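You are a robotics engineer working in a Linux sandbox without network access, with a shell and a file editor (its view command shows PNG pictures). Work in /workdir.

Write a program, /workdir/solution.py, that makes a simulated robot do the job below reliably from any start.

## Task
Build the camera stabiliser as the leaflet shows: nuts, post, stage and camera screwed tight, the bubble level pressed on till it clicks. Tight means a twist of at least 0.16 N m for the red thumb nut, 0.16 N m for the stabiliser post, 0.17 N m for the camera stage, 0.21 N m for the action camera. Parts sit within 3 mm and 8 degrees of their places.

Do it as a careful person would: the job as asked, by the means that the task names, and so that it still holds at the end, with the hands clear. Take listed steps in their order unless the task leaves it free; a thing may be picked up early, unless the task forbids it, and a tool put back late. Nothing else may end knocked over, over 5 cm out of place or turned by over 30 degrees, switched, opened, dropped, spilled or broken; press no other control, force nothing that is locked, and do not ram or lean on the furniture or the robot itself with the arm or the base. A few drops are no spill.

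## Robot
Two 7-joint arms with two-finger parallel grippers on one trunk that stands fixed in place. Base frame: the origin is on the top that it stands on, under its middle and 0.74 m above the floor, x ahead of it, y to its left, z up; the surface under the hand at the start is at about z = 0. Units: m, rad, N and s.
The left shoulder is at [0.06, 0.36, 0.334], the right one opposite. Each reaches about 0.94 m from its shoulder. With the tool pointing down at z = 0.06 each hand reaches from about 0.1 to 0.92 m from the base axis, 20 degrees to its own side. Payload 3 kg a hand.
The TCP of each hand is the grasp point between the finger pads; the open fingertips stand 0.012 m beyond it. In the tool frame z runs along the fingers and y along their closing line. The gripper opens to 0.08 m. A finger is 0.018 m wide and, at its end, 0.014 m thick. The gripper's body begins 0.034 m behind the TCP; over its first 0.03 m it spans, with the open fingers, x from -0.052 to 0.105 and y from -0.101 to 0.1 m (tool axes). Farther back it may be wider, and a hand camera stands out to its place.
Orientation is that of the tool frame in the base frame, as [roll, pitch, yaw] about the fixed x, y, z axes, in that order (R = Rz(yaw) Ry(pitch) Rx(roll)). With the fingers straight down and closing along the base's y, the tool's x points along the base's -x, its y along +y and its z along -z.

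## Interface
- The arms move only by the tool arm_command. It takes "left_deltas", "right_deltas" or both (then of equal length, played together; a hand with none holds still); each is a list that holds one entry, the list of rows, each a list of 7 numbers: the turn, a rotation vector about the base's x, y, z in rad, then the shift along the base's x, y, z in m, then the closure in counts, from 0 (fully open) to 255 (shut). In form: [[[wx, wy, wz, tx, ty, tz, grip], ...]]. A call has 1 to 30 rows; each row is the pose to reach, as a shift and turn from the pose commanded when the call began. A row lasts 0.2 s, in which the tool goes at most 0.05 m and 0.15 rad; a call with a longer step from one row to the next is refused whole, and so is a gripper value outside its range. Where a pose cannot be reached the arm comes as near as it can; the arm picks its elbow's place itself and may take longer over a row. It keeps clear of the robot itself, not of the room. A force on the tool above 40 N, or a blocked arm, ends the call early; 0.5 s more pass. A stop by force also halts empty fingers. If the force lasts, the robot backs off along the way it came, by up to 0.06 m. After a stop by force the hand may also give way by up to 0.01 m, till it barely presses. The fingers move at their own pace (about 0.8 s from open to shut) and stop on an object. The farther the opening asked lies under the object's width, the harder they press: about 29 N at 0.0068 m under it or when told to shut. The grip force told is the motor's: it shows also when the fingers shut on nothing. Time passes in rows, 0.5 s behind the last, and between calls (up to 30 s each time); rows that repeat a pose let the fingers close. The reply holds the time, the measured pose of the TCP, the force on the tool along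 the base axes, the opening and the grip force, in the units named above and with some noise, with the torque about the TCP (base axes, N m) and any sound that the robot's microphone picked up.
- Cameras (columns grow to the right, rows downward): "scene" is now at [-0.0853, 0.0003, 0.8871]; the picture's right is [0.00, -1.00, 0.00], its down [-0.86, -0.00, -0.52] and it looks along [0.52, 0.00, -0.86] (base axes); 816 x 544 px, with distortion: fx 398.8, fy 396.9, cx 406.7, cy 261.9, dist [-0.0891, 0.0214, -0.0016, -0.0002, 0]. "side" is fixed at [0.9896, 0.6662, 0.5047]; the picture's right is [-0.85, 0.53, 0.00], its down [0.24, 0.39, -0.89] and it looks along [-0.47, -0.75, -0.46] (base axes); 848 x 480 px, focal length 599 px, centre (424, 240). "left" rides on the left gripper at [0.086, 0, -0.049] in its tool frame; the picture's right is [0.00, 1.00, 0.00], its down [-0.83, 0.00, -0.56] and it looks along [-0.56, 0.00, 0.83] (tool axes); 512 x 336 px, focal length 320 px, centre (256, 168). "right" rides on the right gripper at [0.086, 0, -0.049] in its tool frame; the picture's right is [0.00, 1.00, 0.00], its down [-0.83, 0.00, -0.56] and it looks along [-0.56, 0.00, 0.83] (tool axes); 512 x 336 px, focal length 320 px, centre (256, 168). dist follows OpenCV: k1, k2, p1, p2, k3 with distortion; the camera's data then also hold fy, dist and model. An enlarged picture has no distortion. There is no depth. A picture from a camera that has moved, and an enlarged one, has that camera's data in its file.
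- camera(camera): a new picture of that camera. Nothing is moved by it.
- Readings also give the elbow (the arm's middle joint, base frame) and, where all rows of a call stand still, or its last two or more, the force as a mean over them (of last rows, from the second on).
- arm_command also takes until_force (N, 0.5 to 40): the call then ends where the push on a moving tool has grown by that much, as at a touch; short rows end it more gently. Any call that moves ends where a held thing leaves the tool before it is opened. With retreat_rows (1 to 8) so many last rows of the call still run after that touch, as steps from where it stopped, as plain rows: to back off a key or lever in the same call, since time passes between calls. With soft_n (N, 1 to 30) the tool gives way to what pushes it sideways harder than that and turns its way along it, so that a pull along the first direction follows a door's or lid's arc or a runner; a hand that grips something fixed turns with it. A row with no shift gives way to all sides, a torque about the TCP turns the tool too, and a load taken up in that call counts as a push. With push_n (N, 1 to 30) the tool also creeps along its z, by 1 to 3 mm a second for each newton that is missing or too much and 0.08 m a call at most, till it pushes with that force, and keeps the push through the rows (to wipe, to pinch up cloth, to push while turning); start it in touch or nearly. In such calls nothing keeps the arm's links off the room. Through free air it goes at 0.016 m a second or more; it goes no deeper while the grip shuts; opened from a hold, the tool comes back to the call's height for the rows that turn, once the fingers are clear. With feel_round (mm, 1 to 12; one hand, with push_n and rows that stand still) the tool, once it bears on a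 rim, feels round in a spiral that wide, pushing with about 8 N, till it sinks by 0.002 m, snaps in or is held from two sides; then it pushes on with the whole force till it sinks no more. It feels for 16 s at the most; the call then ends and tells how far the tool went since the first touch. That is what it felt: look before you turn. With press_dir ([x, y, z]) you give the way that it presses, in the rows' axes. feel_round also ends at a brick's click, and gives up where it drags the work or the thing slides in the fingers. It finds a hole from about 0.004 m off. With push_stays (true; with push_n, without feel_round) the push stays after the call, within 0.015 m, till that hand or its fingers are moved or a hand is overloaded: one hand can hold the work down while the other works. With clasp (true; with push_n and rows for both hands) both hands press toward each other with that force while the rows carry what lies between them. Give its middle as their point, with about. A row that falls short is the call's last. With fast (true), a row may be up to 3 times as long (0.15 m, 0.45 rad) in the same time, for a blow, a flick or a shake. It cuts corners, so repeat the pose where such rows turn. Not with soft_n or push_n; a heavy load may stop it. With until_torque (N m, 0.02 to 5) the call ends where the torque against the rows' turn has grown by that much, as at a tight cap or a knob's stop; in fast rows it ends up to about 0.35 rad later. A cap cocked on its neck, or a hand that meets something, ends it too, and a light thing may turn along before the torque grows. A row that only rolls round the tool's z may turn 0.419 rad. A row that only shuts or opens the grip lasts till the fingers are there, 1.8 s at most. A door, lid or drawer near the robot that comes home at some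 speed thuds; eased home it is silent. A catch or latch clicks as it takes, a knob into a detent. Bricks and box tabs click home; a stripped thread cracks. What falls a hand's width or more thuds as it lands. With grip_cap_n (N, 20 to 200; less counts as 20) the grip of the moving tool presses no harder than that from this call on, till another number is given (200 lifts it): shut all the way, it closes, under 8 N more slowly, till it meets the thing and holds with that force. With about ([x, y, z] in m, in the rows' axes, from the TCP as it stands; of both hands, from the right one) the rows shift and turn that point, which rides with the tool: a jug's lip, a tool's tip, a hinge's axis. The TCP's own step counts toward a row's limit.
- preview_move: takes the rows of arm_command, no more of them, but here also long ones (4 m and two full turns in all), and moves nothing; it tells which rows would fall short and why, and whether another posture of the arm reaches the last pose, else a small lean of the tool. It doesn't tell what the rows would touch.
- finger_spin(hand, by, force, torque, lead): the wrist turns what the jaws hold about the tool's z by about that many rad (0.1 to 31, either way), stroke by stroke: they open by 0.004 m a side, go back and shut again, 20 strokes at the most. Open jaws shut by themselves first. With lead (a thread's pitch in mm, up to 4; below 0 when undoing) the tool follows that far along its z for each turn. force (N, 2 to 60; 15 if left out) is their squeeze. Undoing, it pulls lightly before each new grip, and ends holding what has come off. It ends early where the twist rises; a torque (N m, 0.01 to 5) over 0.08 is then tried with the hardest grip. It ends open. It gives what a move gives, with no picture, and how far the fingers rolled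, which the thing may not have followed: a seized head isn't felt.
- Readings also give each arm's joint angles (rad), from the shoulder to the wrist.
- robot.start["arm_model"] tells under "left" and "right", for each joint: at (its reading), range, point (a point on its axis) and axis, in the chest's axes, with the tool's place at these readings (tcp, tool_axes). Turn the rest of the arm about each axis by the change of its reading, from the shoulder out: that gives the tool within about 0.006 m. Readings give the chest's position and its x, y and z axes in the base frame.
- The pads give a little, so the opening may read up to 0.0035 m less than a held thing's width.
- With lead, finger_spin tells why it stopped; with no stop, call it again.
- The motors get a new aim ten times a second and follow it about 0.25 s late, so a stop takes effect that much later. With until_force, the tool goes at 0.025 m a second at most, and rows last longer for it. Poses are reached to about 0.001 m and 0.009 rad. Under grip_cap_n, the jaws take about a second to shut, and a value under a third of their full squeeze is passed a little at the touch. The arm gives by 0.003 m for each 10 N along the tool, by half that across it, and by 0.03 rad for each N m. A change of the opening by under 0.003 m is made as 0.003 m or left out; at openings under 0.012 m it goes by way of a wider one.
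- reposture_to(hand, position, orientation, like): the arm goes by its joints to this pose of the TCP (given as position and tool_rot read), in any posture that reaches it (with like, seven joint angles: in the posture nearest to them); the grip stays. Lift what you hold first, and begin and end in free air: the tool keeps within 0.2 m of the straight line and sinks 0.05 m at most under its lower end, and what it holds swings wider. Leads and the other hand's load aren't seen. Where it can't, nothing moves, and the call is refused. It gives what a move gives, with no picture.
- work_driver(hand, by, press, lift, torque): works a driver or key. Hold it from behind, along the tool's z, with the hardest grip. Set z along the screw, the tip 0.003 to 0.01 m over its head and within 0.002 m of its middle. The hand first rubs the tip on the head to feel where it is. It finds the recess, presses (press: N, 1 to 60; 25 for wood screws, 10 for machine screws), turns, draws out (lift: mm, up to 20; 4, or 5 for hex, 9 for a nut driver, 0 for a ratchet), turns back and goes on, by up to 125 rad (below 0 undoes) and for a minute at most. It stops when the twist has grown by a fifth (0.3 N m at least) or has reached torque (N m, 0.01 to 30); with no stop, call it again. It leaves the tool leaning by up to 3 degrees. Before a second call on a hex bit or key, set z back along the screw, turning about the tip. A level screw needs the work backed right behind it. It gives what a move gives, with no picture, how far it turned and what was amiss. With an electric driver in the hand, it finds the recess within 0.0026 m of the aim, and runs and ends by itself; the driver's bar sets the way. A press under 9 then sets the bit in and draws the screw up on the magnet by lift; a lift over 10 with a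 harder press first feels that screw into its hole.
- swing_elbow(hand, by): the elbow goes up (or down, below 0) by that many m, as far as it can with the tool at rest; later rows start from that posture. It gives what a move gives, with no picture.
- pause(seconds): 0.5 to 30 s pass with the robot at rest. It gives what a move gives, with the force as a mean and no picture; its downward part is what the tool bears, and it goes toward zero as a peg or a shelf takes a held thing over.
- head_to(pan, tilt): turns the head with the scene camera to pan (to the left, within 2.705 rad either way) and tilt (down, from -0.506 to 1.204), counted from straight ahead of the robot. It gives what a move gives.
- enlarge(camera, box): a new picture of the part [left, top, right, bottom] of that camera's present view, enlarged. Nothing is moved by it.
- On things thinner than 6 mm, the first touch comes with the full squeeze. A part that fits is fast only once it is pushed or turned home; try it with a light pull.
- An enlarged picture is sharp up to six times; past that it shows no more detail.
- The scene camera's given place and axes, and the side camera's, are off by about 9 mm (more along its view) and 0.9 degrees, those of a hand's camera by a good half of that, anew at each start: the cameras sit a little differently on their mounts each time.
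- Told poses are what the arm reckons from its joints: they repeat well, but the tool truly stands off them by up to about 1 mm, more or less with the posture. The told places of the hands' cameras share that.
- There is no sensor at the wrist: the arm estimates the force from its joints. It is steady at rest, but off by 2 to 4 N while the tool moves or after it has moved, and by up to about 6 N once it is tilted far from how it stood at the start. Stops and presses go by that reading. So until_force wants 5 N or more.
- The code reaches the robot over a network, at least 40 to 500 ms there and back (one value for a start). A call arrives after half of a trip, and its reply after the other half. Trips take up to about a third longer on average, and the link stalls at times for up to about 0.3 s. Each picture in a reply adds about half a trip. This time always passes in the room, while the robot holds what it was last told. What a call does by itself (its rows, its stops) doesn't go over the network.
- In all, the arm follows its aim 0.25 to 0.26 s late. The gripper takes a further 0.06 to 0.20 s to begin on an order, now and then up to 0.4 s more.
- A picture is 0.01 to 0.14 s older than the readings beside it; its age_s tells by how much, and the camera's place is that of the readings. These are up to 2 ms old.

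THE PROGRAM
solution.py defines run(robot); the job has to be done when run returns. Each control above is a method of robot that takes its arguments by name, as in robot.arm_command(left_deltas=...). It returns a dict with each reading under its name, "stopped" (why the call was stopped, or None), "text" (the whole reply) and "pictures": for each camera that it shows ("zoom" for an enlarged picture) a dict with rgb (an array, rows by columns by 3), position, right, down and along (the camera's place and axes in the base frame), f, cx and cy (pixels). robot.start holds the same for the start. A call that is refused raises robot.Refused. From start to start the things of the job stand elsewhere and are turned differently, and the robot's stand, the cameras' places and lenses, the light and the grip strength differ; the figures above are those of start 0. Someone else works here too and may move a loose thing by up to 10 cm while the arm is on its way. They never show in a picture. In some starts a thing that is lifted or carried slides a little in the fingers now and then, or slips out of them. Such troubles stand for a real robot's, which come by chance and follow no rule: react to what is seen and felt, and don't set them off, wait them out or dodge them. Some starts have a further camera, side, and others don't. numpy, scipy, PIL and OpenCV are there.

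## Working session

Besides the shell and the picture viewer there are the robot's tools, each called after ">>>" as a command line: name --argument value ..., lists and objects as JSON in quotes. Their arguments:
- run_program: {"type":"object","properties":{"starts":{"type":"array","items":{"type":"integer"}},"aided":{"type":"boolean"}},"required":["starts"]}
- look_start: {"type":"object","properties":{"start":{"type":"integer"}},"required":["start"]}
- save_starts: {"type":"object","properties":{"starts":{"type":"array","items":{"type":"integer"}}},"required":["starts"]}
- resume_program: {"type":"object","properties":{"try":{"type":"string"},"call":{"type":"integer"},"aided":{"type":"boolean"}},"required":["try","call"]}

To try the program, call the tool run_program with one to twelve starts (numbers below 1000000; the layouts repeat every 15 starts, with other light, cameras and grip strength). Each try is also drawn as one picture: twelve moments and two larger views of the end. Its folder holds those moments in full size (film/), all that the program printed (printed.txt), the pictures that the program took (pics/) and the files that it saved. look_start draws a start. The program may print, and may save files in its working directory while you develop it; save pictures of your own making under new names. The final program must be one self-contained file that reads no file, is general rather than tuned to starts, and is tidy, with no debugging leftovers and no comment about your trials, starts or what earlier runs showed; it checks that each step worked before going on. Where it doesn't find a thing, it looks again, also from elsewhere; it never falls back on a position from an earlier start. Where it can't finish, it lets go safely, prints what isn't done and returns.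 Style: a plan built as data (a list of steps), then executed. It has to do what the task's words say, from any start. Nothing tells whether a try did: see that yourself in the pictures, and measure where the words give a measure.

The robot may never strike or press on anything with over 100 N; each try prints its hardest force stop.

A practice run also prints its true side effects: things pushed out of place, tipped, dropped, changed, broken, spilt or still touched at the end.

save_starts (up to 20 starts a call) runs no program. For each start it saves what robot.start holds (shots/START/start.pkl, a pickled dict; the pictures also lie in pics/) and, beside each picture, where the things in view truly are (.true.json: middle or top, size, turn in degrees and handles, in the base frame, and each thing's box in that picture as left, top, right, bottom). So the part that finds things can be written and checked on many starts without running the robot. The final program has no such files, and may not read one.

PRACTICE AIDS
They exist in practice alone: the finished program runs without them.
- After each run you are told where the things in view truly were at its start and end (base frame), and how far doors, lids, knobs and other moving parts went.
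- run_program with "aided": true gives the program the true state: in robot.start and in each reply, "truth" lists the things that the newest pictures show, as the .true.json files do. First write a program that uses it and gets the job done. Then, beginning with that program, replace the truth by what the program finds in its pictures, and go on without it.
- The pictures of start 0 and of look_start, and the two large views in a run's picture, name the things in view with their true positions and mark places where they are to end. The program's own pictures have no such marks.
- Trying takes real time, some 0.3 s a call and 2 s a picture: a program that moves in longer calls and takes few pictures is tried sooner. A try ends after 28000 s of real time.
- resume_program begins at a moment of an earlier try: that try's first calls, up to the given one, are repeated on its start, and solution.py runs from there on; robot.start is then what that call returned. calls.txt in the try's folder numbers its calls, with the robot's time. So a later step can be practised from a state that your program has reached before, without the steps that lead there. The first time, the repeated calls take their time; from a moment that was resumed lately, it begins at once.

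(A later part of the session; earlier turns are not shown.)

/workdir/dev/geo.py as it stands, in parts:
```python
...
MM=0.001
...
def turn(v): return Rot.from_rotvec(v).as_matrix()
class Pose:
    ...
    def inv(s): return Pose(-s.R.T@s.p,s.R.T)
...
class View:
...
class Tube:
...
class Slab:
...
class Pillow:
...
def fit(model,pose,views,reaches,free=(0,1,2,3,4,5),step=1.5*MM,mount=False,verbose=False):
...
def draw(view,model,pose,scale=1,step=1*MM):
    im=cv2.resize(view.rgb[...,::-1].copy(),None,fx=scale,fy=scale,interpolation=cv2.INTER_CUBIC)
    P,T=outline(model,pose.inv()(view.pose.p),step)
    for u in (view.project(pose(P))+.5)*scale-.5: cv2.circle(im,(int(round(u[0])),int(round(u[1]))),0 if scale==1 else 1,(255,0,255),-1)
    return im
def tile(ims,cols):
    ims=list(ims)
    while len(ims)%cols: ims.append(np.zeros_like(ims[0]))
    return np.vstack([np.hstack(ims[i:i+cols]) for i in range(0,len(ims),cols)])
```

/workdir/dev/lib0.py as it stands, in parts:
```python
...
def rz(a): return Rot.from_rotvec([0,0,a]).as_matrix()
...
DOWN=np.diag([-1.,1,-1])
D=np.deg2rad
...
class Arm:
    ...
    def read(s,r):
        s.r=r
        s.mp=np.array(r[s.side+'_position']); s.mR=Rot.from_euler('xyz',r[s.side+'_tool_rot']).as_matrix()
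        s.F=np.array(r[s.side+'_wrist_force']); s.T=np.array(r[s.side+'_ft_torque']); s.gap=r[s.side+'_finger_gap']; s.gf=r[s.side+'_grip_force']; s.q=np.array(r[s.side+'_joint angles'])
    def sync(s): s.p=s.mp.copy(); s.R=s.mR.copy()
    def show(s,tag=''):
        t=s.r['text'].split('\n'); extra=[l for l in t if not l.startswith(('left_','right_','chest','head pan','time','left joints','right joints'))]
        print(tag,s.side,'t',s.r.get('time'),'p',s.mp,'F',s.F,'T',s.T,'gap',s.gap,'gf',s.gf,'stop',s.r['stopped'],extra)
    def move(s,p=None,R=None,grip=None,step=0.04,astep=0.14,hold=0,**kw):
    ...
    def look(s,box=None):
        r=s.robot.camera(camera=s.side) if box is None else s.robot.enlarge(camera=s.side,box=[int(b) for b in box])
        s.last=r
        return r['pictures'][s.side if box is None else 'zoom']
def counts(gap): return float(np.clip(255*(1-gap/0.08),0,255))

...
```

View /workdir/tmp/m.png

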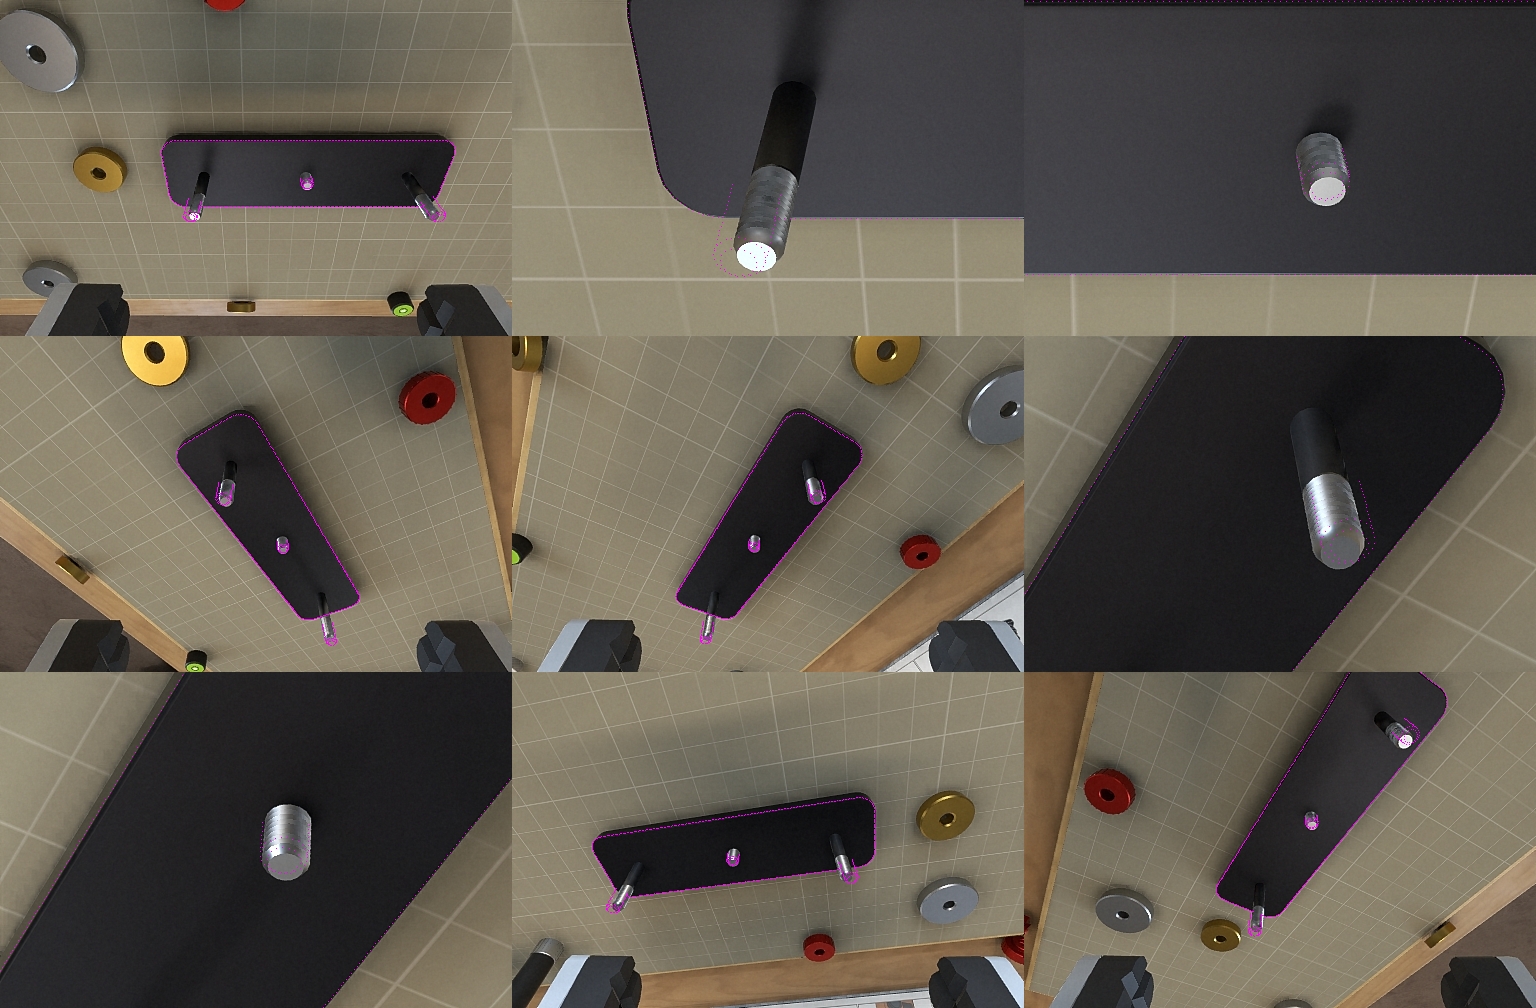

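```bash
cd /workdir; cat > dev/cal2.py <<'E'
import sys,pickle; sys.path.insert(0,'dev')
from geo import *
def foot(top=12,sp=72,r=12,h=54,hc=23,hy=29,hx=100,low=3,ch=1.2,sr=3.9,chp=0.6):
    return [Slab(hx,hy,low,top-chp,r)]+[Tube(sr,h-19,h,ch=ch,at=(x,0,0),rims=(0,1)) for x in (-sp,sp)]+[Tube(sr,top,hc,ch=ch,rims=(0,1))]
def descend(build,par,score,steps=(1,.5,.25),keys=None):
    best=score(build(**par))
    for st in steps:
        for k in keys or par:
            for sg in (1,-1):
                while True:
                    q=dict(par); q[k]+=sg*st; s=score(build(**q))
                    if s>best: best,par=s,q
                    else: break
        print(st,round(best,3),par,flush=True)
    return par
if __name__=='__main__':
    sets=[]
    for run,side in (('005_start0','right'),('006_start10','left')):
        log=pickle.load(open(f'runs/{run}/log.pkl','rb'))
        V=[View(l[4]) for l in log if l[0] in('cal','foot') and l[1]==side]
        T,q=fit(foot(),Pose([0.495,0,0.012],turn(Z*np.pi/2)),V,[12,10,8,5,3,2,1,1],free=(0,1,2,5),mount=True,verbose=True,step=2*MM)
        fx=V[0].told.inv()@V[0].pose
        print(run,side,T.p.round(4),q,'fix',fx.p.round(4),np.rad2deg(Rot.from_matrix(fx.R).as_rotvec()).round(2))
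        for v in V: 
            t,q=fit(foot(),T,[v],[1.5,1,1]); print('  ',v.f,((t.p-T.p)*1000).round(2),np.rad2deg(Rot.from_matrix(t.R@T.R.T).as_rotvec()).round(2),round(q,2))
        sets.append((V,T))
    def score(m): return np.mean([fit(m,T,[v],[1.5,1],step=2*MM)[1] for V,T in sets for v in V if v.f<330])
    par=descend(foot,dict(top=12,sp=72,r=12,h=54,hc=23,low=3,sr=3.9),score,steps=(1,.5))
E
time python3 dev/cal2.py
```

```text
rms 0.504 n 6803 w 0.68
005_start0 right [4.955e-01 1.000e-04 1.340e-02] 0.30032229917602976 fix [-0.0041  0.0029  0.0109] [ 0.4  -0.3  -0.17]
   320.1 [-0.2   0.02  0.25] [ 0.06  0.82 -0.07] 0.66
   1250.8 [-0.21 -0.2  -0.3 ] [0.11 0.12 0.2 ] 0.15
   1311.8 [-6.27 -1.51  7.7 ] [-0.42  2.52 -0.6 ] 0.15
   320.1 [ 0.07  0.27 -0.71] [ 0.39 -0.23  0.28] 0.4
   320.1 [-0.34  0.24 -0.53] [ 0.46 -0.08 -0.09] 0.42
   1132.3 [-0.05 -0.43  0.06] [0.3  0.19 0.05] 0.24
   1397.0 [0.04 0.24 0.33] [-0.06 -0.31  0.09] 0.24
   320.1 [ 0.09 -0.14 -0.06] [ 0.38 -0.58 -0.15] 0.57
   320.1 [-0.46  0.57  0.41] [ 0.17 -0.3   0.07] 0.48
   320.1 [ 0.1   0.05 -0.24] [ 0.49 -0.05  0.05] 0.68
   320.1 [-0.63 -0.46  0.3 ] [0.04 0.51 0.03] 0.68
   1473.6 [ 0.8  -0.63 -0.57] [0.07 0.21 0.07] 0.17
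   1515.1 [-6.06 -0.48  3.28] [1.16 1.33 2.27] 0.22
   320.1 [-0.28  0.01  0.17] [0.17 1.16 0.14] 0.59
   320.1 [ 0.33 -1.13  0.86] [-0.04 -0.23  0.01] 0.69
rms 0.463 n 3588 w 0.97
006_start10 left [0.4945 0.0009 0.0125] 0.4966215153420902 fix [ 0.0044  0.0015 -0.0105] [0.05 0.08 0.41]
   320.1 [-0.13 -0.29  0.16] [0.12 0.47 0.09] 0.72
   320.1 [-0.29  0.41  0.45] [-0.03 -0.48  0.04] 0.46
   320.1 [ 0.11  0.05 -0.52] [-0.3   0.32  0.11] 0.45
   320.1 [-0.1   0.01 -0.28] [-0.1  -0.65  0.05] 0.58
   320.1 [-0.11 -0.51 -0.19] [ 0.08  0.17 -0.02] 0.68
   320.1 [0.04 0.2  0.11] [ 0.17 -0.68  0.01] 0.63
   320.1 [-0.48  0.09  0.2 ] [-0.02  0.21  0.09] 0.61
   320.1 [-0.22 -0.02  0.25] [-0.08  0.78 -0.01] 0.62
1 0.581 {'top': 12, 'sp': 72, 'r': 13, 'h': 53, 'hc': 23, 'low': 3, 'sr': 3.9}
0.5 0.597 {'top': 12, 'sp': 72.5, 'r': 12.5, 'h': 53, 'hc': 23.5, 'low': 3, 'sr': 3.9}
real	0m8.375s
user	0m8.388s
sys	0m0.176s
```

```bash
cd /workdir; cat > dev/dims.py <<'E'
import sys,pickle; sys.path.insert(0,'dev')
from geo import *
from cal2 import foot,descend
def load(run,side):
    log=pickle.load(open(f'runs/{run}/log.pkl','rb'))
    V=[View(l[4]) for l in log if l[0] in('cal','foot') and l[1]==side]
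    T,q=fit(foot(),Pose([0.495,0,0.012],turn(Z*np.pi/2)),V,[12,10,8,5,3,2,1,1],free=(0,1,2,5),mount=True,step=2*MM)
    fx=V[0].told.inv()@V[0].pose
    out={}
    for l in log:
        if l[0]!='L' and l[1]==side: out.setdefault(l[0],[]).append(View(l[4],fx))
    return out
A=load('005_start0','right'); B=load('006_start10','left')
RX=turn(X*np.pi/2); RY=turn(Y*np.pi/2)
def disc(r,h,hole,ch,hch): return [Tube(r,0,h,hole,ch,hch)]
def nut(r=13,b=4,rb=8,hole=4,ch=.7): return [Tube(r,b,14,hole,ch,.5),Tube(rb,0,b,hole,.5,.5,rims=(1,0))]
def level(r=11,g=9,ch=1): return [Tube(r,0,14,0,ch),Tube(g,13,14,rims=(0,1))]
def stage(r=24,rb=14,b=12,top=22,g=20.5,s=3.1): return [Tube(r,b,top,0,1),Tube(rb,0,b,rims=(1,0)),Tube(g,top-1,top,rims=(0,1)),Tube(s,top,28,0,.8)]
def post(sh=120,sp=156,rs=7,rt=3.9,rf=10,ch=1.5,sl=6): return [Tube(11,0,14),Tube(rf,14,sh-sl,rims=(0,0)),Tube(11,sh-sl,sh,0,.5),Tube(rs,sh,sp,0,ch,rims=(0,1)),Tube(rt,sp,165,0,1,rims=(0,1))]
def peg(r=14,h=62,rp=7,top=78): return [Tube(r,0,h),Tube(rp,h,top,0,1)]
def camera(hy=15,h=44,r=4,pin=3.5,top=51,sx=24,sz=15,sc=22,lr=13): return [Pillow((30,hy,h/2),r,(0,0,h/2)),Tube(pin,h,top,0,.6),Slab(sx,sz,0,.4,.2,at=(0,hy+.4,sc),R=RX,rims=(1,0)),Tube(lr,0,11,0,1,at=(8,-hy,h/2),R=RX)]
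def handle(r=16,h=20,hole=7.5,L=55,rg=13,g0=-60,g1=-3,az=11,aw=4,rr=4,rt=16,ch=3):
    return [Tube(r,0,h,hole,.7,.5),Slab(aw,(L-r)/2,az-aw,az+aw,.3,at=(0,-(L+r)/2,0)),Tube(rr,g1,rt,at=(0,-L,0)),Tube(rg,g0,g1,0,ch,at=(0,-L,0))]
def lying(c,yaw,R,mid): 
    R=turn(Z*np.deg2rad(yaw))@R; return Pose(np.array(c)-R@np.array(mid)*MM,R)
I=np.eye(3)
jobs={
 'large':(disc,dict(r=22,h=10,hole=4.6,ch=1,hch=1),A['part'][6:8],Pose([.411,-.161,.012])),
 'small':(disc,dict(r=17,h=9,hole=4.6,ch=1,hch=1),A['part'][4:6],Pose([.495,-.149,.012])),
 'ring':(disc,dict(r=14,h=8,hole=7.5,ch=.5,hch=.5),A['part'][8:10],lying([.671,-.051,.012],0,turn(Y*.7),(0,0,4))),
 'collar':(disc,dict(r=12,h=11,hole=7.5,ch=.5,hch=.5),B['collar'],lying([.671,.098,.013],0,turn(Y*.87),(0,0,5.5))),
 'nut':(nut,dict(r=13,b=4,rb=8,hole=4,ch=.7),A['part'][2:4],lying([.331,-.241,.013],0,turn(-Y*1.57),(0,0,7))),
 'level':(level,dict(r=11,g=9,ch=1),B['level'],Pose([.631,.054,.012])),
 'stage':(stage,dict(r=24,rb=14,b=12,top=22,g=20.5,s=3.1),B['stage'],Pose([.389,.094,.012])),
 'post':(post,dict(sh=120,sp=156,rs=7,rt=3.9,rf=10,ch=1.5,sl=6),B['post']+B['postall'],Pose([.41,.2,.012])),
 'peg':(peg,dict(r=14,h=62,rp=7,top=78),B['peg']+B['postb'],Pose([.41,.27,.012])),
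 'camera':(camera,dict(hy=15,h=44,r=4,pin=3.5,top=51,sx=24,sz=15,sc=22),B['camera'],lying([.601,.302,.032],-51,RX,(0,-5.5,25.5))),
 'handle':(handle,dict(r=16,h=20,hole=7.5,L=55,rg=13,g0=-60,g1=-3,az=11,aw=4,rr=4,rt=16,ch=3),B['handle'],lying([.568,.166,.026],-7,turn(-Y*np.pi/2)@turn(Z*np.pi),(0,-26,-20))),
}
if __name__=='__main__':
  ims=[]
  for name in sys.argv[1:]:
    build,par,V,T=jobs[name]
    free=(0,1,2,3,4,5) if name in('camera','handle') else (0,1,2,3,4) if name in ('ring','collar','nut') else (0,1) if name in('post','peg') else (0,1,2)
    T,q=fit(build(**par),T,V,[6,5,4,3,2,1,1],free=free)
    def score(m): return np.mean([fit(m,fit(m,T,V,[2,1],free=free)[0],[v],[.8,.5],free=(0,1),step=1*MM)[1] for v in V])
    print(name); par=descend(build,par,score,steps=(1,.5,.25) if len(par)<8 else (2,1,.5))
    T,q=fit(build(**par),T,V,[2,1,1],free=free); print(T.p.round(4),T.R[:,2].round(2),q)
    ims+=[draw(v,build(**par),fit(build(**par),T,[v],[.8,.5],free=(0,1))[0],step=.4*MM) for v in V]
  cv2.imwrite('tmp/m.png',tile(ims,3))
E
time python3 dev/dims.py large small ring collar nut level stage 2>&1 | grep -v "^1 \|^0.5 "
```

```text
large
0.25 0.798 {'r': 23, 'h': 10.25, 'hole': 4.6, 'ch': 1, 'hch': 1}
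[ 0.4115 -0.161   0.0128] [0. 0. 1.] 0.64339385759347
small
0.25 0.866 {'r': 18, 'h': 9.25, 'hole': 4.6, 'ch': 1, 'hch': 1}
[ 0.4955 -0.149   0.013 ] [0. 0. 1.] 0.6365412086999659
ring
0.25 0.901 {'r': 15, 'h': 8, 'hole': 7.5, 'ch': 0.5, 'hch': 0.5}
[ 0.6688 -0.0511  0.0105] [ 0.64 -0.    0.77] 0.810533407770161
collar
0.25 0.843 {'r': 13, 'h': 11, 'hole': 7.5, 'ch': 0.5, 'hch': 0.5}
[0.6665 0.0993 0.0105] [ 0.76 -0.01  0.65] 0.7486390754473768
nut
0.25 0.645 {'r': 14, 'b': 4.5, 'rb': 9, 'hole': 4.25, 'ch': -0.30000000000000004}
[ 0.3374 -0.2418  0.0135] [-0.99  0.12  0.04] 0.547681998593734
level
0.25 0.821 {'r': 11, 'g': 10, 'ch': 1}
[0.6308 0.0549 0.0116] [0. 0. 1.] 0.728443725554941
stage
0.25 0.725 {'r': 24, 'rb': 13.5, 'b': 11.75, 'top': 22, 'g': 20.0, 's': 3.1}
[0.388  0.0947 0.0121] [0. 0. 1.] 0.6648162693630743
real	0m11.234s
user	0m11.137s
sys	0m0.252s
```

View /workdir/tmp/m.png

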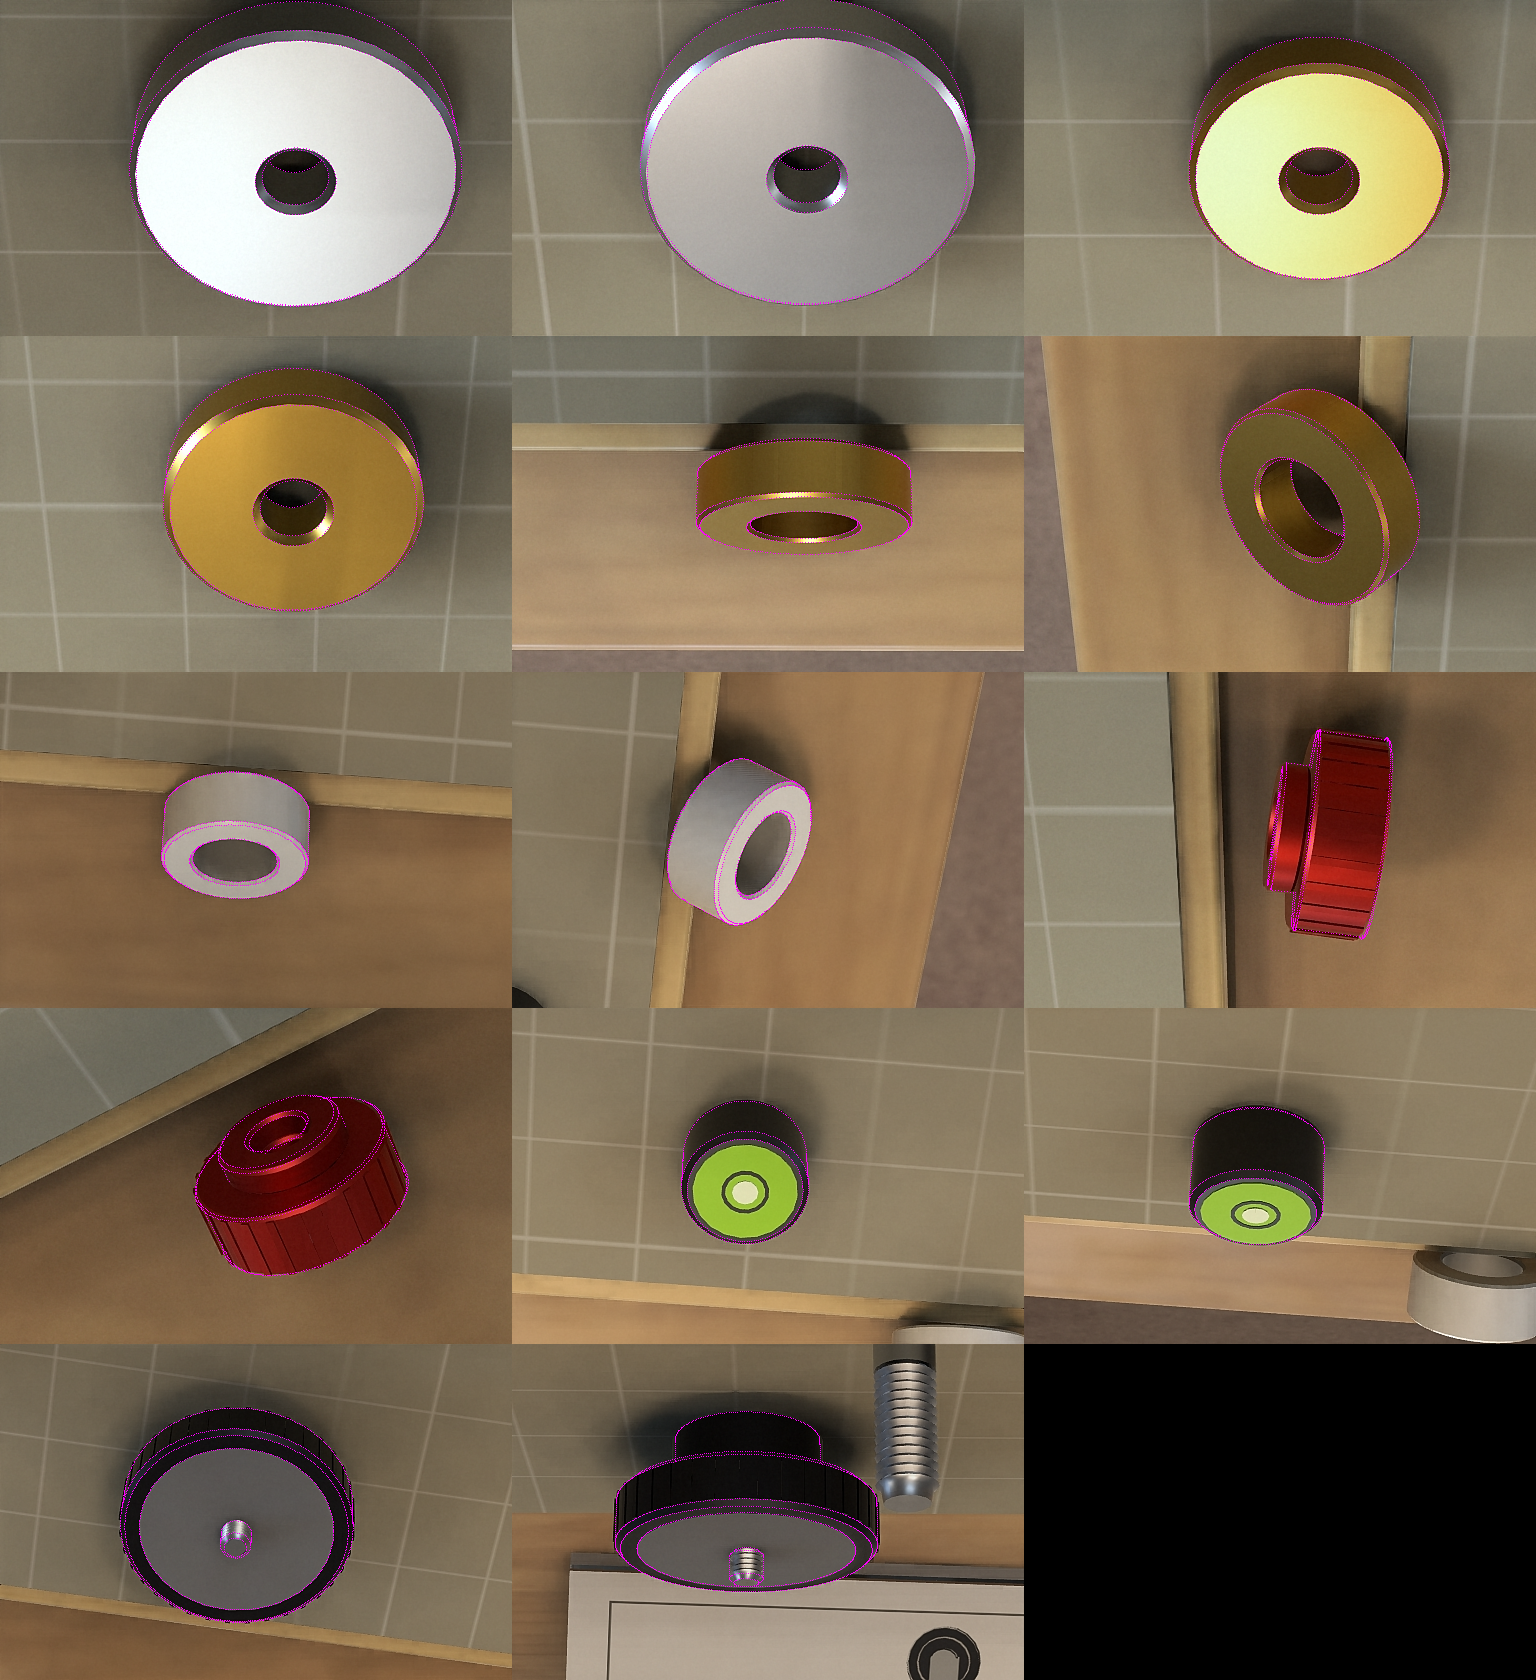

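```bash
cd /workdir; time python3 dev/dims.py post peg camera handle 2>&1 | grep -v "^2 \|^1 "
```

```text
post
0.5 0.298 {'sh': 120.5, 'sp': 155, 'rs': 7, 'rt': 3.9, 'rf': 10, 'ch': 2.0, 'sl': 6}
0.25 0.34 {'sh': 120.5, 'sp': 155.25, 'rs': 7, 'rt': 3.9, 'rf': 10.25, 'ch': 1.75, 'sl': 5.75}
[0.4093 0.2009 0.012 ] [0. 0. 1.] 0.28307353772208343
peg
0.5 0.104 {'r': 15.5, 'h': 61, 'rp': 7, 'top': 79}
0.25 0.109 {'r': 15.25, 'h': 60.75, 'rp': 7, 'top': 79}
[0.4142 0.2694 0.012 ] [0. 0. 1.] 0.06247673649468867
camera
0.5 0.735 {'hy': 17, 'h': 44, 'r': 5.5, 'pin': -2.5, 'top': 50.0, 'sx': 24, 'sz': 15, 'sc': 22}
[0.62   0.3194 0.035 ] [-0.78 -0.63  0.01] 0.650315924248069
handle
0.5 0.451 {'r': 16, 'h': 20, 'hole': 7.5, 'L': 57, 'rg': 13.5, 'g0': -60, 'g1': -3.5, 'az': 11.5, 'aw': 4, 'rr': 3, 'rt': 18.5, 'ch': 4}
[0.5445 0.1424 0.0285] [-0.99  0.12 -0.  ] 0.41193213204007106
real	0m40.709s
user	0m40.650s
sys	0m0.167s
```

View /workdir/tmp/m.png

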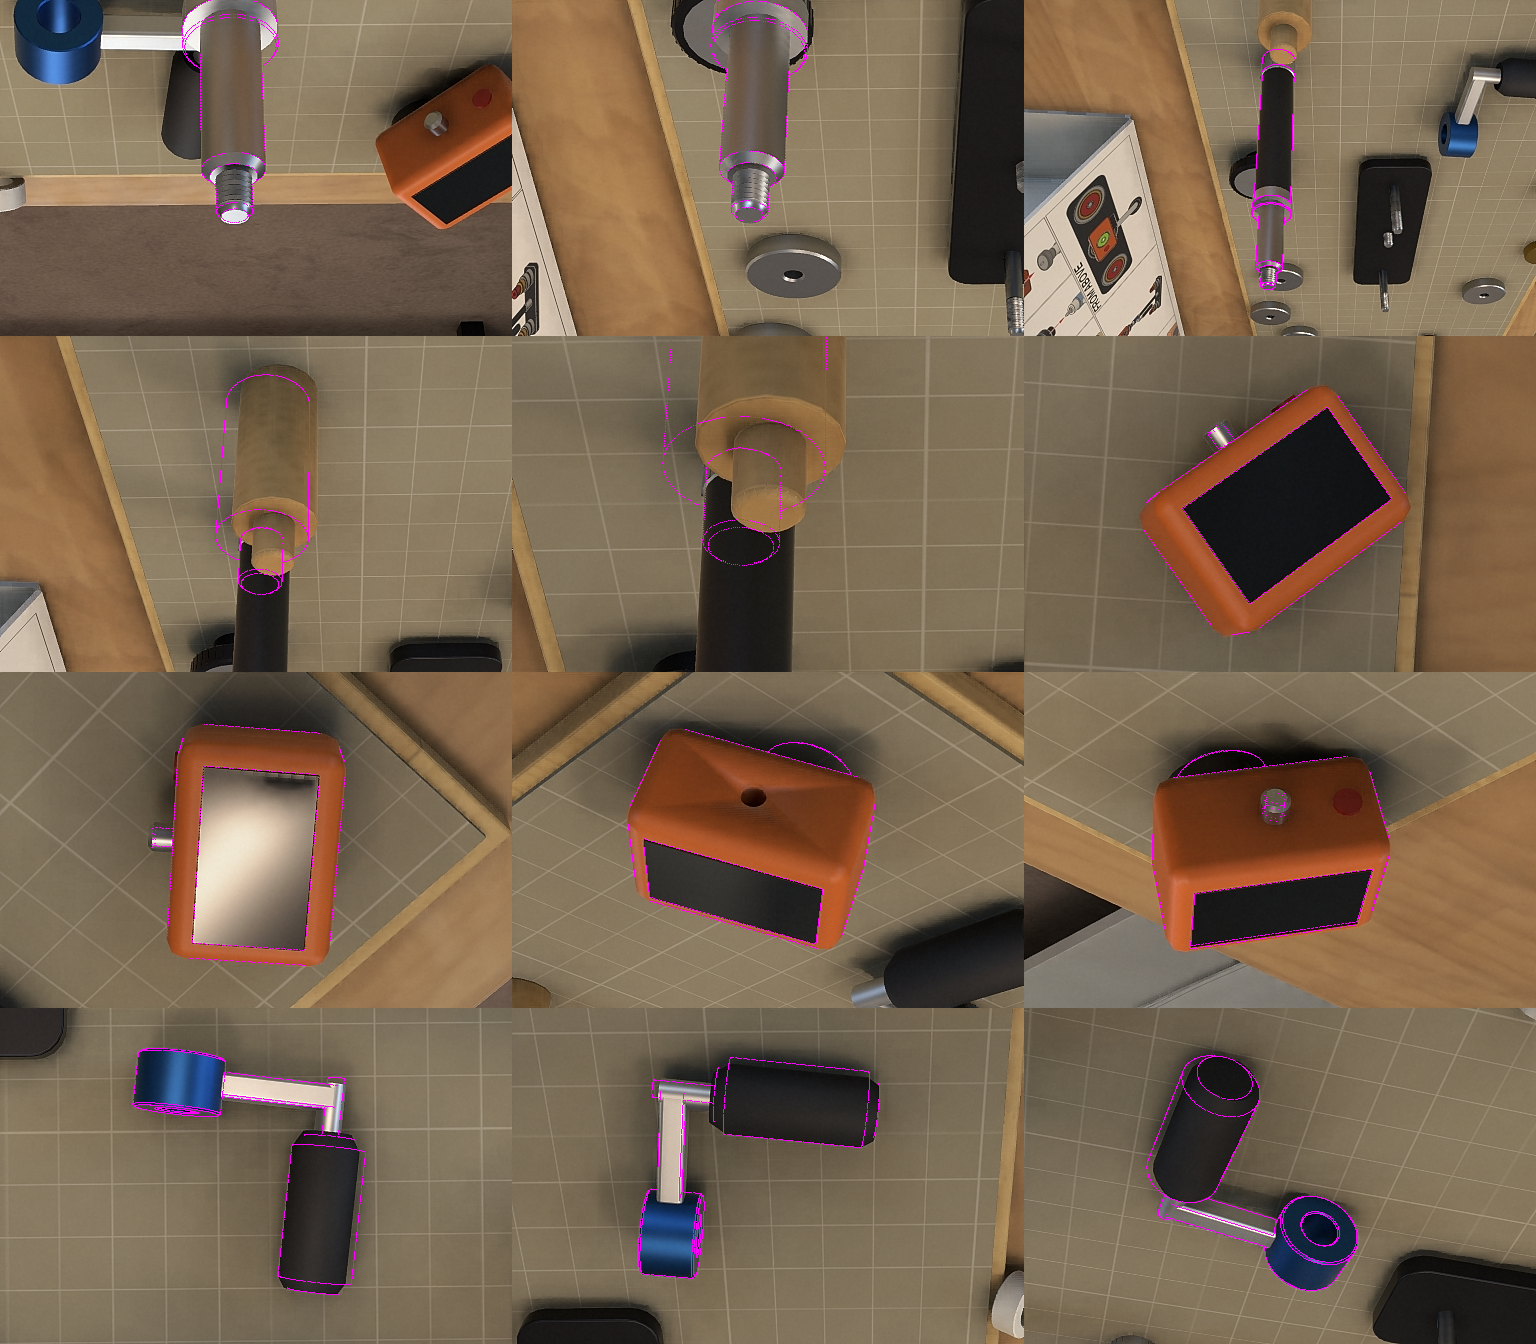

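```bash
cd /workdir; python3 - <<'E'
s=open('dev/dims.py').read()
s=s.replace("dict(sh=120,sp=156,rs=7,rt=3.9,rf=10,ch=1.5,sl=6)","dict(sh=116,sp=155.5,rs=7,rt=3.9,rf=10.25,ch=1.75,sl=8)")
s=s.replace("Pose([.41,.27,.012])","Pose([.41,.276,.012])")
s=s.replace("def camera(hy=15,h=44,r=4,pin=3.5,top=51,sx=24,sz=15,sc=22,lr=13): return [Pillow((30,hy,h/2),r,(0,0,h/2)),Tube(pin,h,top,0,.6),Slab(sx,sz,0,.4,.2,at=(0,hy+.4,sc),R=RX,rims=(1,0)),Tube(lr,0,11,0,1,at=(8,-hy,h/2),R=RX)]",
"def camera(hy=15,h=44,r=4,pin=3.5,top=51,sx=24,sz=15,sc=22,lr=13,py=0,so=.4,hole=3.3,lx=8): return [Pillow((30,hy,h/2),r,(0,0,h/2)),Tube(pin,h,top,0,.6,at=(0,py,0)),Slab(sx,sz,0,.4,.2,at=(0,hy+so,sc),R=RX,rims=(1,0)),Tube(lr,0,41-2*hy-so,0,1,at=(lx,-hy,h/2),R=RX),Tube(hole,0,.1,at=(0,py,0),rims=(1,0))]")
s=s.replace("dict(hy=15,h=44,r=4,pin=3.5,top=51,sx=24,sz=15,sc=22)","dict(hy=16,h=44,r=5,pin=3.9,top=51,py=0,so=.5,hole=3.3,lr=13,lx=8)")
s=s.replace("dict(r=16,h=20,hole=7.5,L=55,rg=13,g0=-60,g1=-3,az=11,aw=4,rr=4,rt=16,ch=3)","dict(L=55,rg=13,g0=-60,g1=-3,az=12,aw=4,rr=4,rt=17,ch=3)")
s=s.replace("steps=(1,.5,.25) if len(par)<8 else (2,1,.5))","steps=(1,.5,.25) if len(par)<8 else (.5,.25))")
open('dev/dims.py','w').write(s)
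E
time python3 dev/dims.py post peg camera handle 2>&1 | grep -v "^2 \|^1 \|^0.5"
```

```text
post
0.25 0.383 {'sh': 116, 'sp': 155.5, 'rs': 7, 'rt': 3.9, 'rf': 10.25, 'ch': 1.75, 'sl': 7}
[0.4093 0.2009 0.012 ] [0. 0. 1.] 0.32719431168227286
peg
0.25 0.108 {'r': 14, 'h': 61.75, 'rp': 8, 'top': 78}
[0.4149 0.2803 0.012 ] [0. 0. 1.] 0.10588881072442471
camera
0.25 0.771 {'hy': 17.0, 'h': 44, 'r': 5.25, 'pin': 3.9, 'top': 50.0, 'py': 0, 'so': 0.25, 'hole': 3.3, 'lr': 9.75, 'lx': 7.5}
[0.62   0.3195 0.0352] [-0.78 -0.63  0.01] 0.6902153218958148
handle
0.25 0.499 {'L': 56.5, 'rg': 12.5, 'g0': -59.75, 'g1': -1.75, 'az': 12, 'aw': 4.25, 'rr': 4.5, 'rt': 16.5, 'ch': 3.25}
[0.5445 0.1421 0.0285] [-0.99  0.12 -0.01] 0.4852364590281925
real	0m32.231s
user	0m32.051s
sys	0m0.203s
```

View /workdir/tmp/m.png

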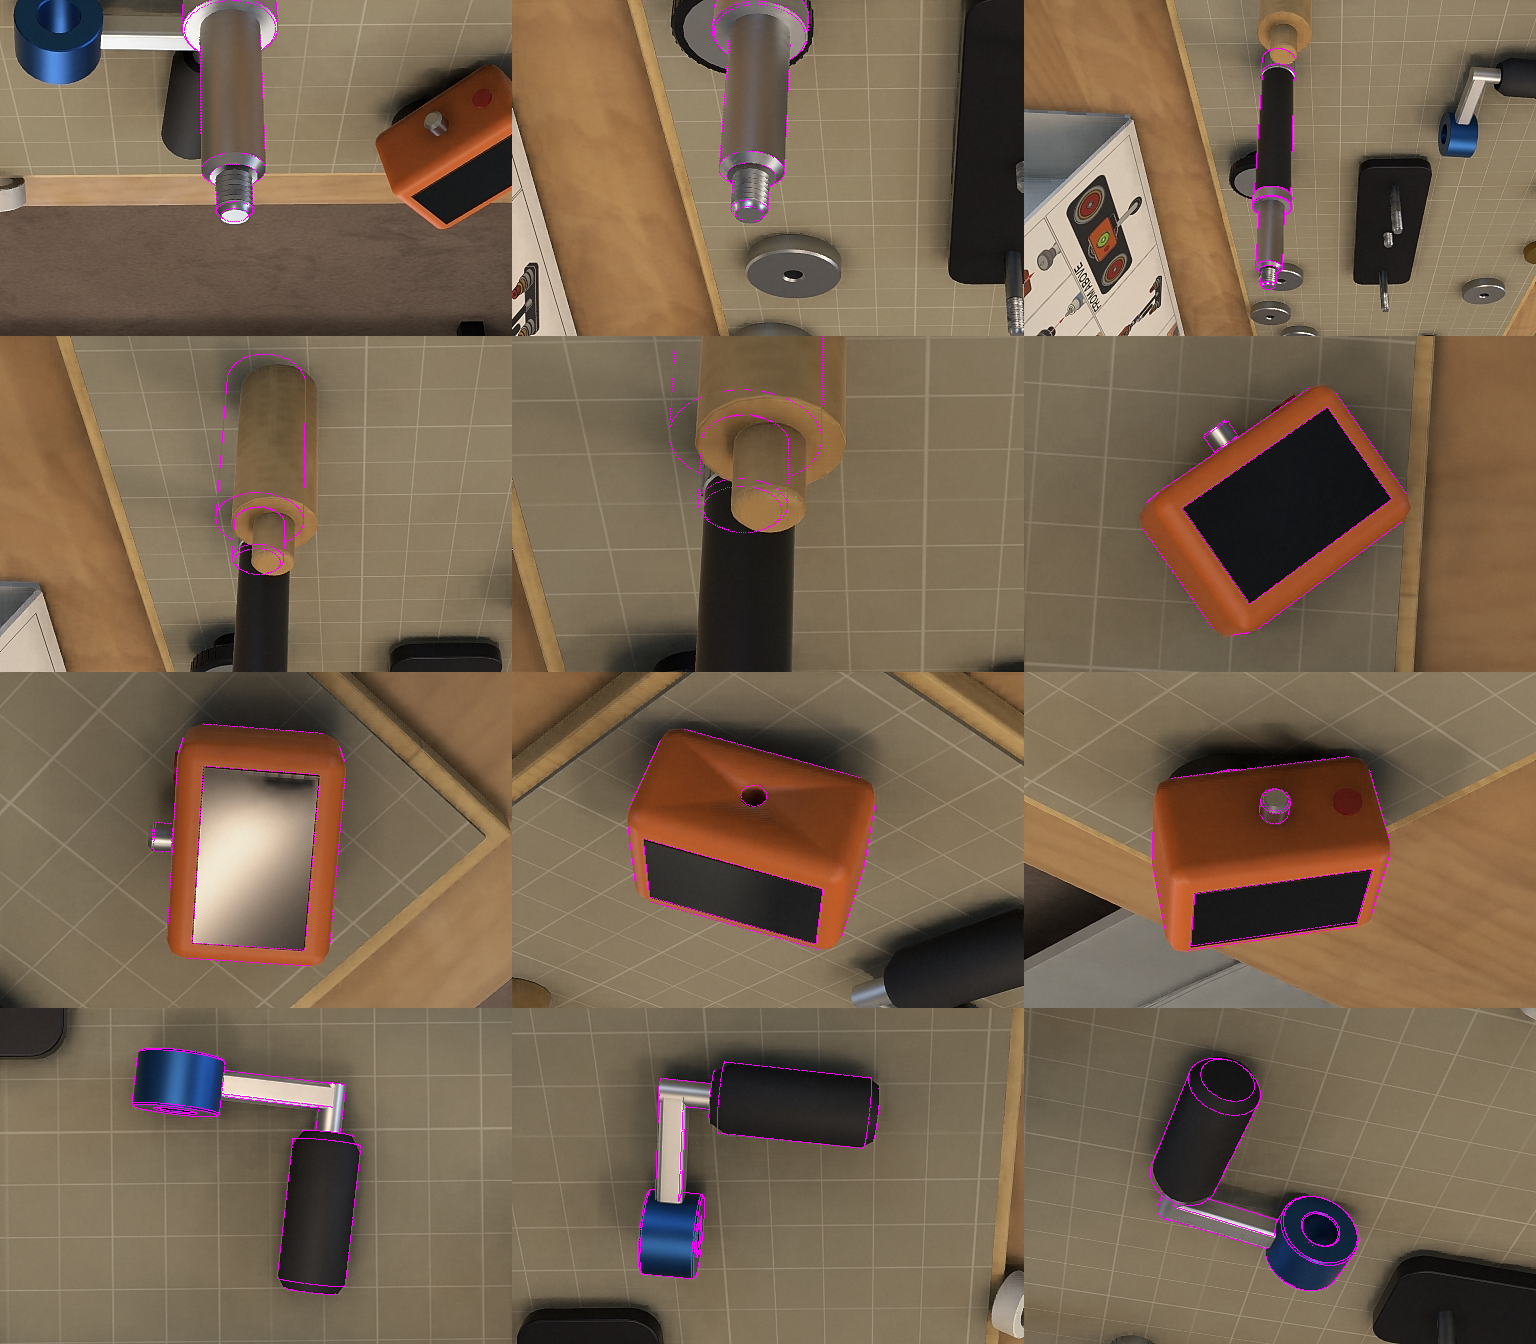

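```bash
cd /workdir; cat >> dev/lib0.py <<'E'
def call(A,name,tag='',**kw):
    r=getattr(A.robot,name)(hand=A.side,**kw); A.read(r); A.sync(); A.show(tag or name); A.grip=counts(A.gap); return r
def pick(A,x,y,z,w,yaw=0,up=0.12,**kw):
    R=rz(D(yaw))@DOWN
    A.move([*A.p[:2],max(A.p[2],up)]); A.move([x,y,max(A.p[2],up)],R,grip=counts(min(0.08,w+0.02)))
    A.move([x,y,z+0.02]); A.move([x,y,z],step=0.01,hold=1,until_force=8); 
    A.move(grip=255,hold=2,**kw); A.show('gripped')
    A.move([x,y,up]); A.show('lifted')
def lower(A,x,y,z0,z1,f=8):
    A.move([x,y,A.p[2]]); A.move([x,y,z0],hold=1); A.show('above')
    A.move([x,y,z1],step=0.004,until_force=f); A.show('down')
def release(A,w,up=0.12):
    A.move(grip=counts(min(0.08,w+0.012)),hold=1); A.move([*A.p[:2],up])
E
cat > dev/e4.py <<'E'
def run(robot):
    L=Arm(robot,'left'); A=Arm(robot,'right')
    L.move([0.5,0.4,0.35])
    sx,sy=0.495,-0.072
    for (x,y,w,h,zb,off) in ((0.392,-0.093,.046,.01,0.024,0),(0.608,-0.132,.046,.01,0.034,0.002),(0.565,-0.338,.036,.009,0.044,0.0)):
        pick(A,x,y,0.012+0.0135,w)
        A.look()
        lower(A,sx+off,sy,0.066+0.0135+0.004,zb+0.0135-0.003)
        if A.mp[2]>0.07:
            A.move(push_n=8,feel_round=4,hold=2); A.show('felt')
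            A.move([*A.p[:2],zb+0.0135-0.003],step=0.004,until_force=8); A.show('down2')
        release(A,w)
    pick(A,0.566,-0.27,0.012+0.0155,.028); A.look()
    lower(A,sx,sy,0.066+0.0155+0.004,0.05+0.0155)
    robot.enlarge(camera='scene',box=[380,200,480,270])
    A.move(push_n=6,feel_round=3,hold=2); A.show('felt')
    for i in range(4):
        r=call(A,'finger_spin',by=31,lead=1.25,torque=0.25)
        A.look()
E
cat dev/lib0.py dev/e4.py > solution.py
```

```text
(no output)
```

>>> run_program --starts '[10]'

```text
start 10: the program ran to its end; ended at 297 s after 61 calls; force stops 0; side effects: none; picture: runs/007_start10/film.png
truly, at the start (base frame, m): large counterweight middle [0.392, -0.093, 0.017], turned 114.0 degrees; large counterweight middle [0.374, -0.181, 0.017], turned 74.0 degrees; small counterweight middle [0.565, -0.338, 0.017], turned 143.0 degrees; large counterweight middle [0.404, -0.25, 0.017], turned 14.0 degrees; large counterweight middle [0.608, -0.132, 0.017], turned -1.0 degrees; small counterweight middle [0.65, -0.049, 0.017], turned -141.0 degrees; bearing ring middle [0.459, 0.349, 0.016], turned 58.0 degrees; gimbal handle middle [0.568, 0.166, 0.026], turned -97.0 degrees; top collar middle [0.671, 0.098, 0.013], turned 57.0 degrees; red thumb nut middle [0.463, -0.392, 0.007], turned 39.0 degrees; red thumb nut middle [0.566, -0.27, 0.019], turned 37.0 degrees; stabiliser post middle [0.41, 0.2, 0.095], turned 90.0 degrees; camera stage middle [0.389, 0.094, 0.026], turned 94.0 degrees; action camera middle [0.601, 0.302, 0.032], turned -51.0 degrees; bubble level middle [0.631, 0.054, 0.019], turned 126.0 degrees; stabiliser foot middle [0.495, 0.0, 0.039], turned 90.0 degrees
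truly, at the end (base frame, m): large counterweight middle [0.487, -0.076, 0.029], turned 88.0 degrees; large counterweight middle [0.374, -0.181, 0.017], turned 74.0 degrees; small counterweight middle [0.487, -0.076, 0.048], turned 124.0 degrees; large counterweight middle [0.404, -0.25, 0.017], turned 14.0 degrees; large counterweight middle [0.488, -0.075, 0.039], turned -20.0 degrees; small counterweight middle [0.65, -0.049, 0.017], turned -141.0 degrees; bearing ring middle [0.459, 0.349, 0.016], turned 58.0 degrees; gimbal handle middle [0.568, 0.166, 0.026], turned -97.0 degrees; top collar middle [0.672, 0.098, 0.013], turned 57.0 degrees; red thumb nut middle [0.463, -0.392, 0.007], turned 39.0 degrees; red thumb nut middle [0.487, -0.075, 0.06], turned -134.0 degrees; stabiliser post middle [0.41, 0.2, 0.095], turned 90.0 degrees; camera stage middle [0.389, 0.094, 0.026], turned 94.0 degrees; action camera middle [0.601, 0.302, 0.032], turned -51.0 degrees; bubble level middle [0.631, 0.054, 0.019], turned 126.0 degrees; stabiliser foot middle [0.511, -0.008, 0.039], turned 70.0 degrees
bears again, or is held from two sides; the commanded pose is now the measured one ['the right tool went since the first touch: [-0.0025, 0.0008, -0.0222]', 'stopped in row 3 (right hand): it sank and bears again, or is held from two sides; the commanded pose is now the measured one']
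down2 right t 69.8 p [ 0.4935 -0.0719  0.0569] F [-1.2 -2.   5.1] T [0.13 0.02 0.09] gap 0.034 gf 28.9 stop None []
gripped right t 81.7 p [ 0.5655 -0.2689  0.0271] F [ 0.9 -1.5  0.8] T [0.16 0.08 0.12] gap 0.0262 gf 28.6 stop None []
lifted right t 83.1 p [ 0.5653 -0.2689  0.1196] F [ 0.6 -0.9 -1.2] T [0.12 0.16 0.07] gap 0.0262 gf 28.8 stop None []
above right t 86.8 p [ 0.4944 -0.0713  0.0856] F [ 1.1 -1.4  1. ] T [0.07 0.26 0.06] gap 0.0262 gf 28.6 stop None []
down right t 88.3 p [ 0.495  -0.0711  0.0804] F [ 0.7 -1.8  0.9] T [0.08 0.08 0.06] gap 0.0262 gf 28.6 stop stopped in row 3 (right hand): the force on the tool changed by as much as was asked; the commanded pose now lies on the row's line, as far along as the tool got ["stopped in row 3 (right hand): the force on the tool changed by as much as was asked; the commanded pose now lies on the row's line, as far along as the tool got"]
felt right t 95.0 p [ 0.4943 -0.0723  0.076 ] F [ 2.9 -5.4  0.2] T [ 0.14  0.05 -0.07] gap 0.0262 gf 28.6 stop stopped in row 3 (right hand): it sank and bears again, or is held from two sides; the commanded pose is now the measured one ['the right tool went since the first touch: [0.0004, -0.0009, 0.0]', 'stopped in row 3 (right hand): it sank and bears again, or is held from two sides; the commanded pose is now the measured one']
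finger_spin right t 158.2 p [ 0.4904 -0.0721  0.0718] F [ 0.2 -1.6  0.9] T [-0.01  0.08 -0.11] gap 0.0413 gf 0.1 stop None ['fingers rolled: 17.628', 'strokes: 7']
finger_spin right t 220.3 p [ 0.4889 -0.0751  0.0683] F [ 0.2 -1.3  0.8] T [ 0.13 -0.04  0.03] gap 0.0413 gf 0.1 stop None ['fingers rolled: 15.708', 'strokes: 6']
finger_spin right t 268.1 p [ 0.4888 -0.0748  0.0662] F [-0.2 -1.2  0.7] T [0.11 0.04 0.05] gap 0.0416 gf 0.1 stop the twist at the wrist rose to the torque asked for ['fingers rolled: 7.086', 'strokes: 5', 'stopped: the twist at the wrist rose to the torque asked for']
finger_spin right t 296.4 p [ 0.488  -0.075   0.0664] F [ 1.1 -1.3  0.6] T [ 0.1   0.2  -0.08] gap 0.041 gf 0.0 stop the twist at the wrist rose to the torque asked for ['fingers rolled: 2.862', 'strokes: 4', 'stopped: the twist at the wrist rose to the torque asked for']
```

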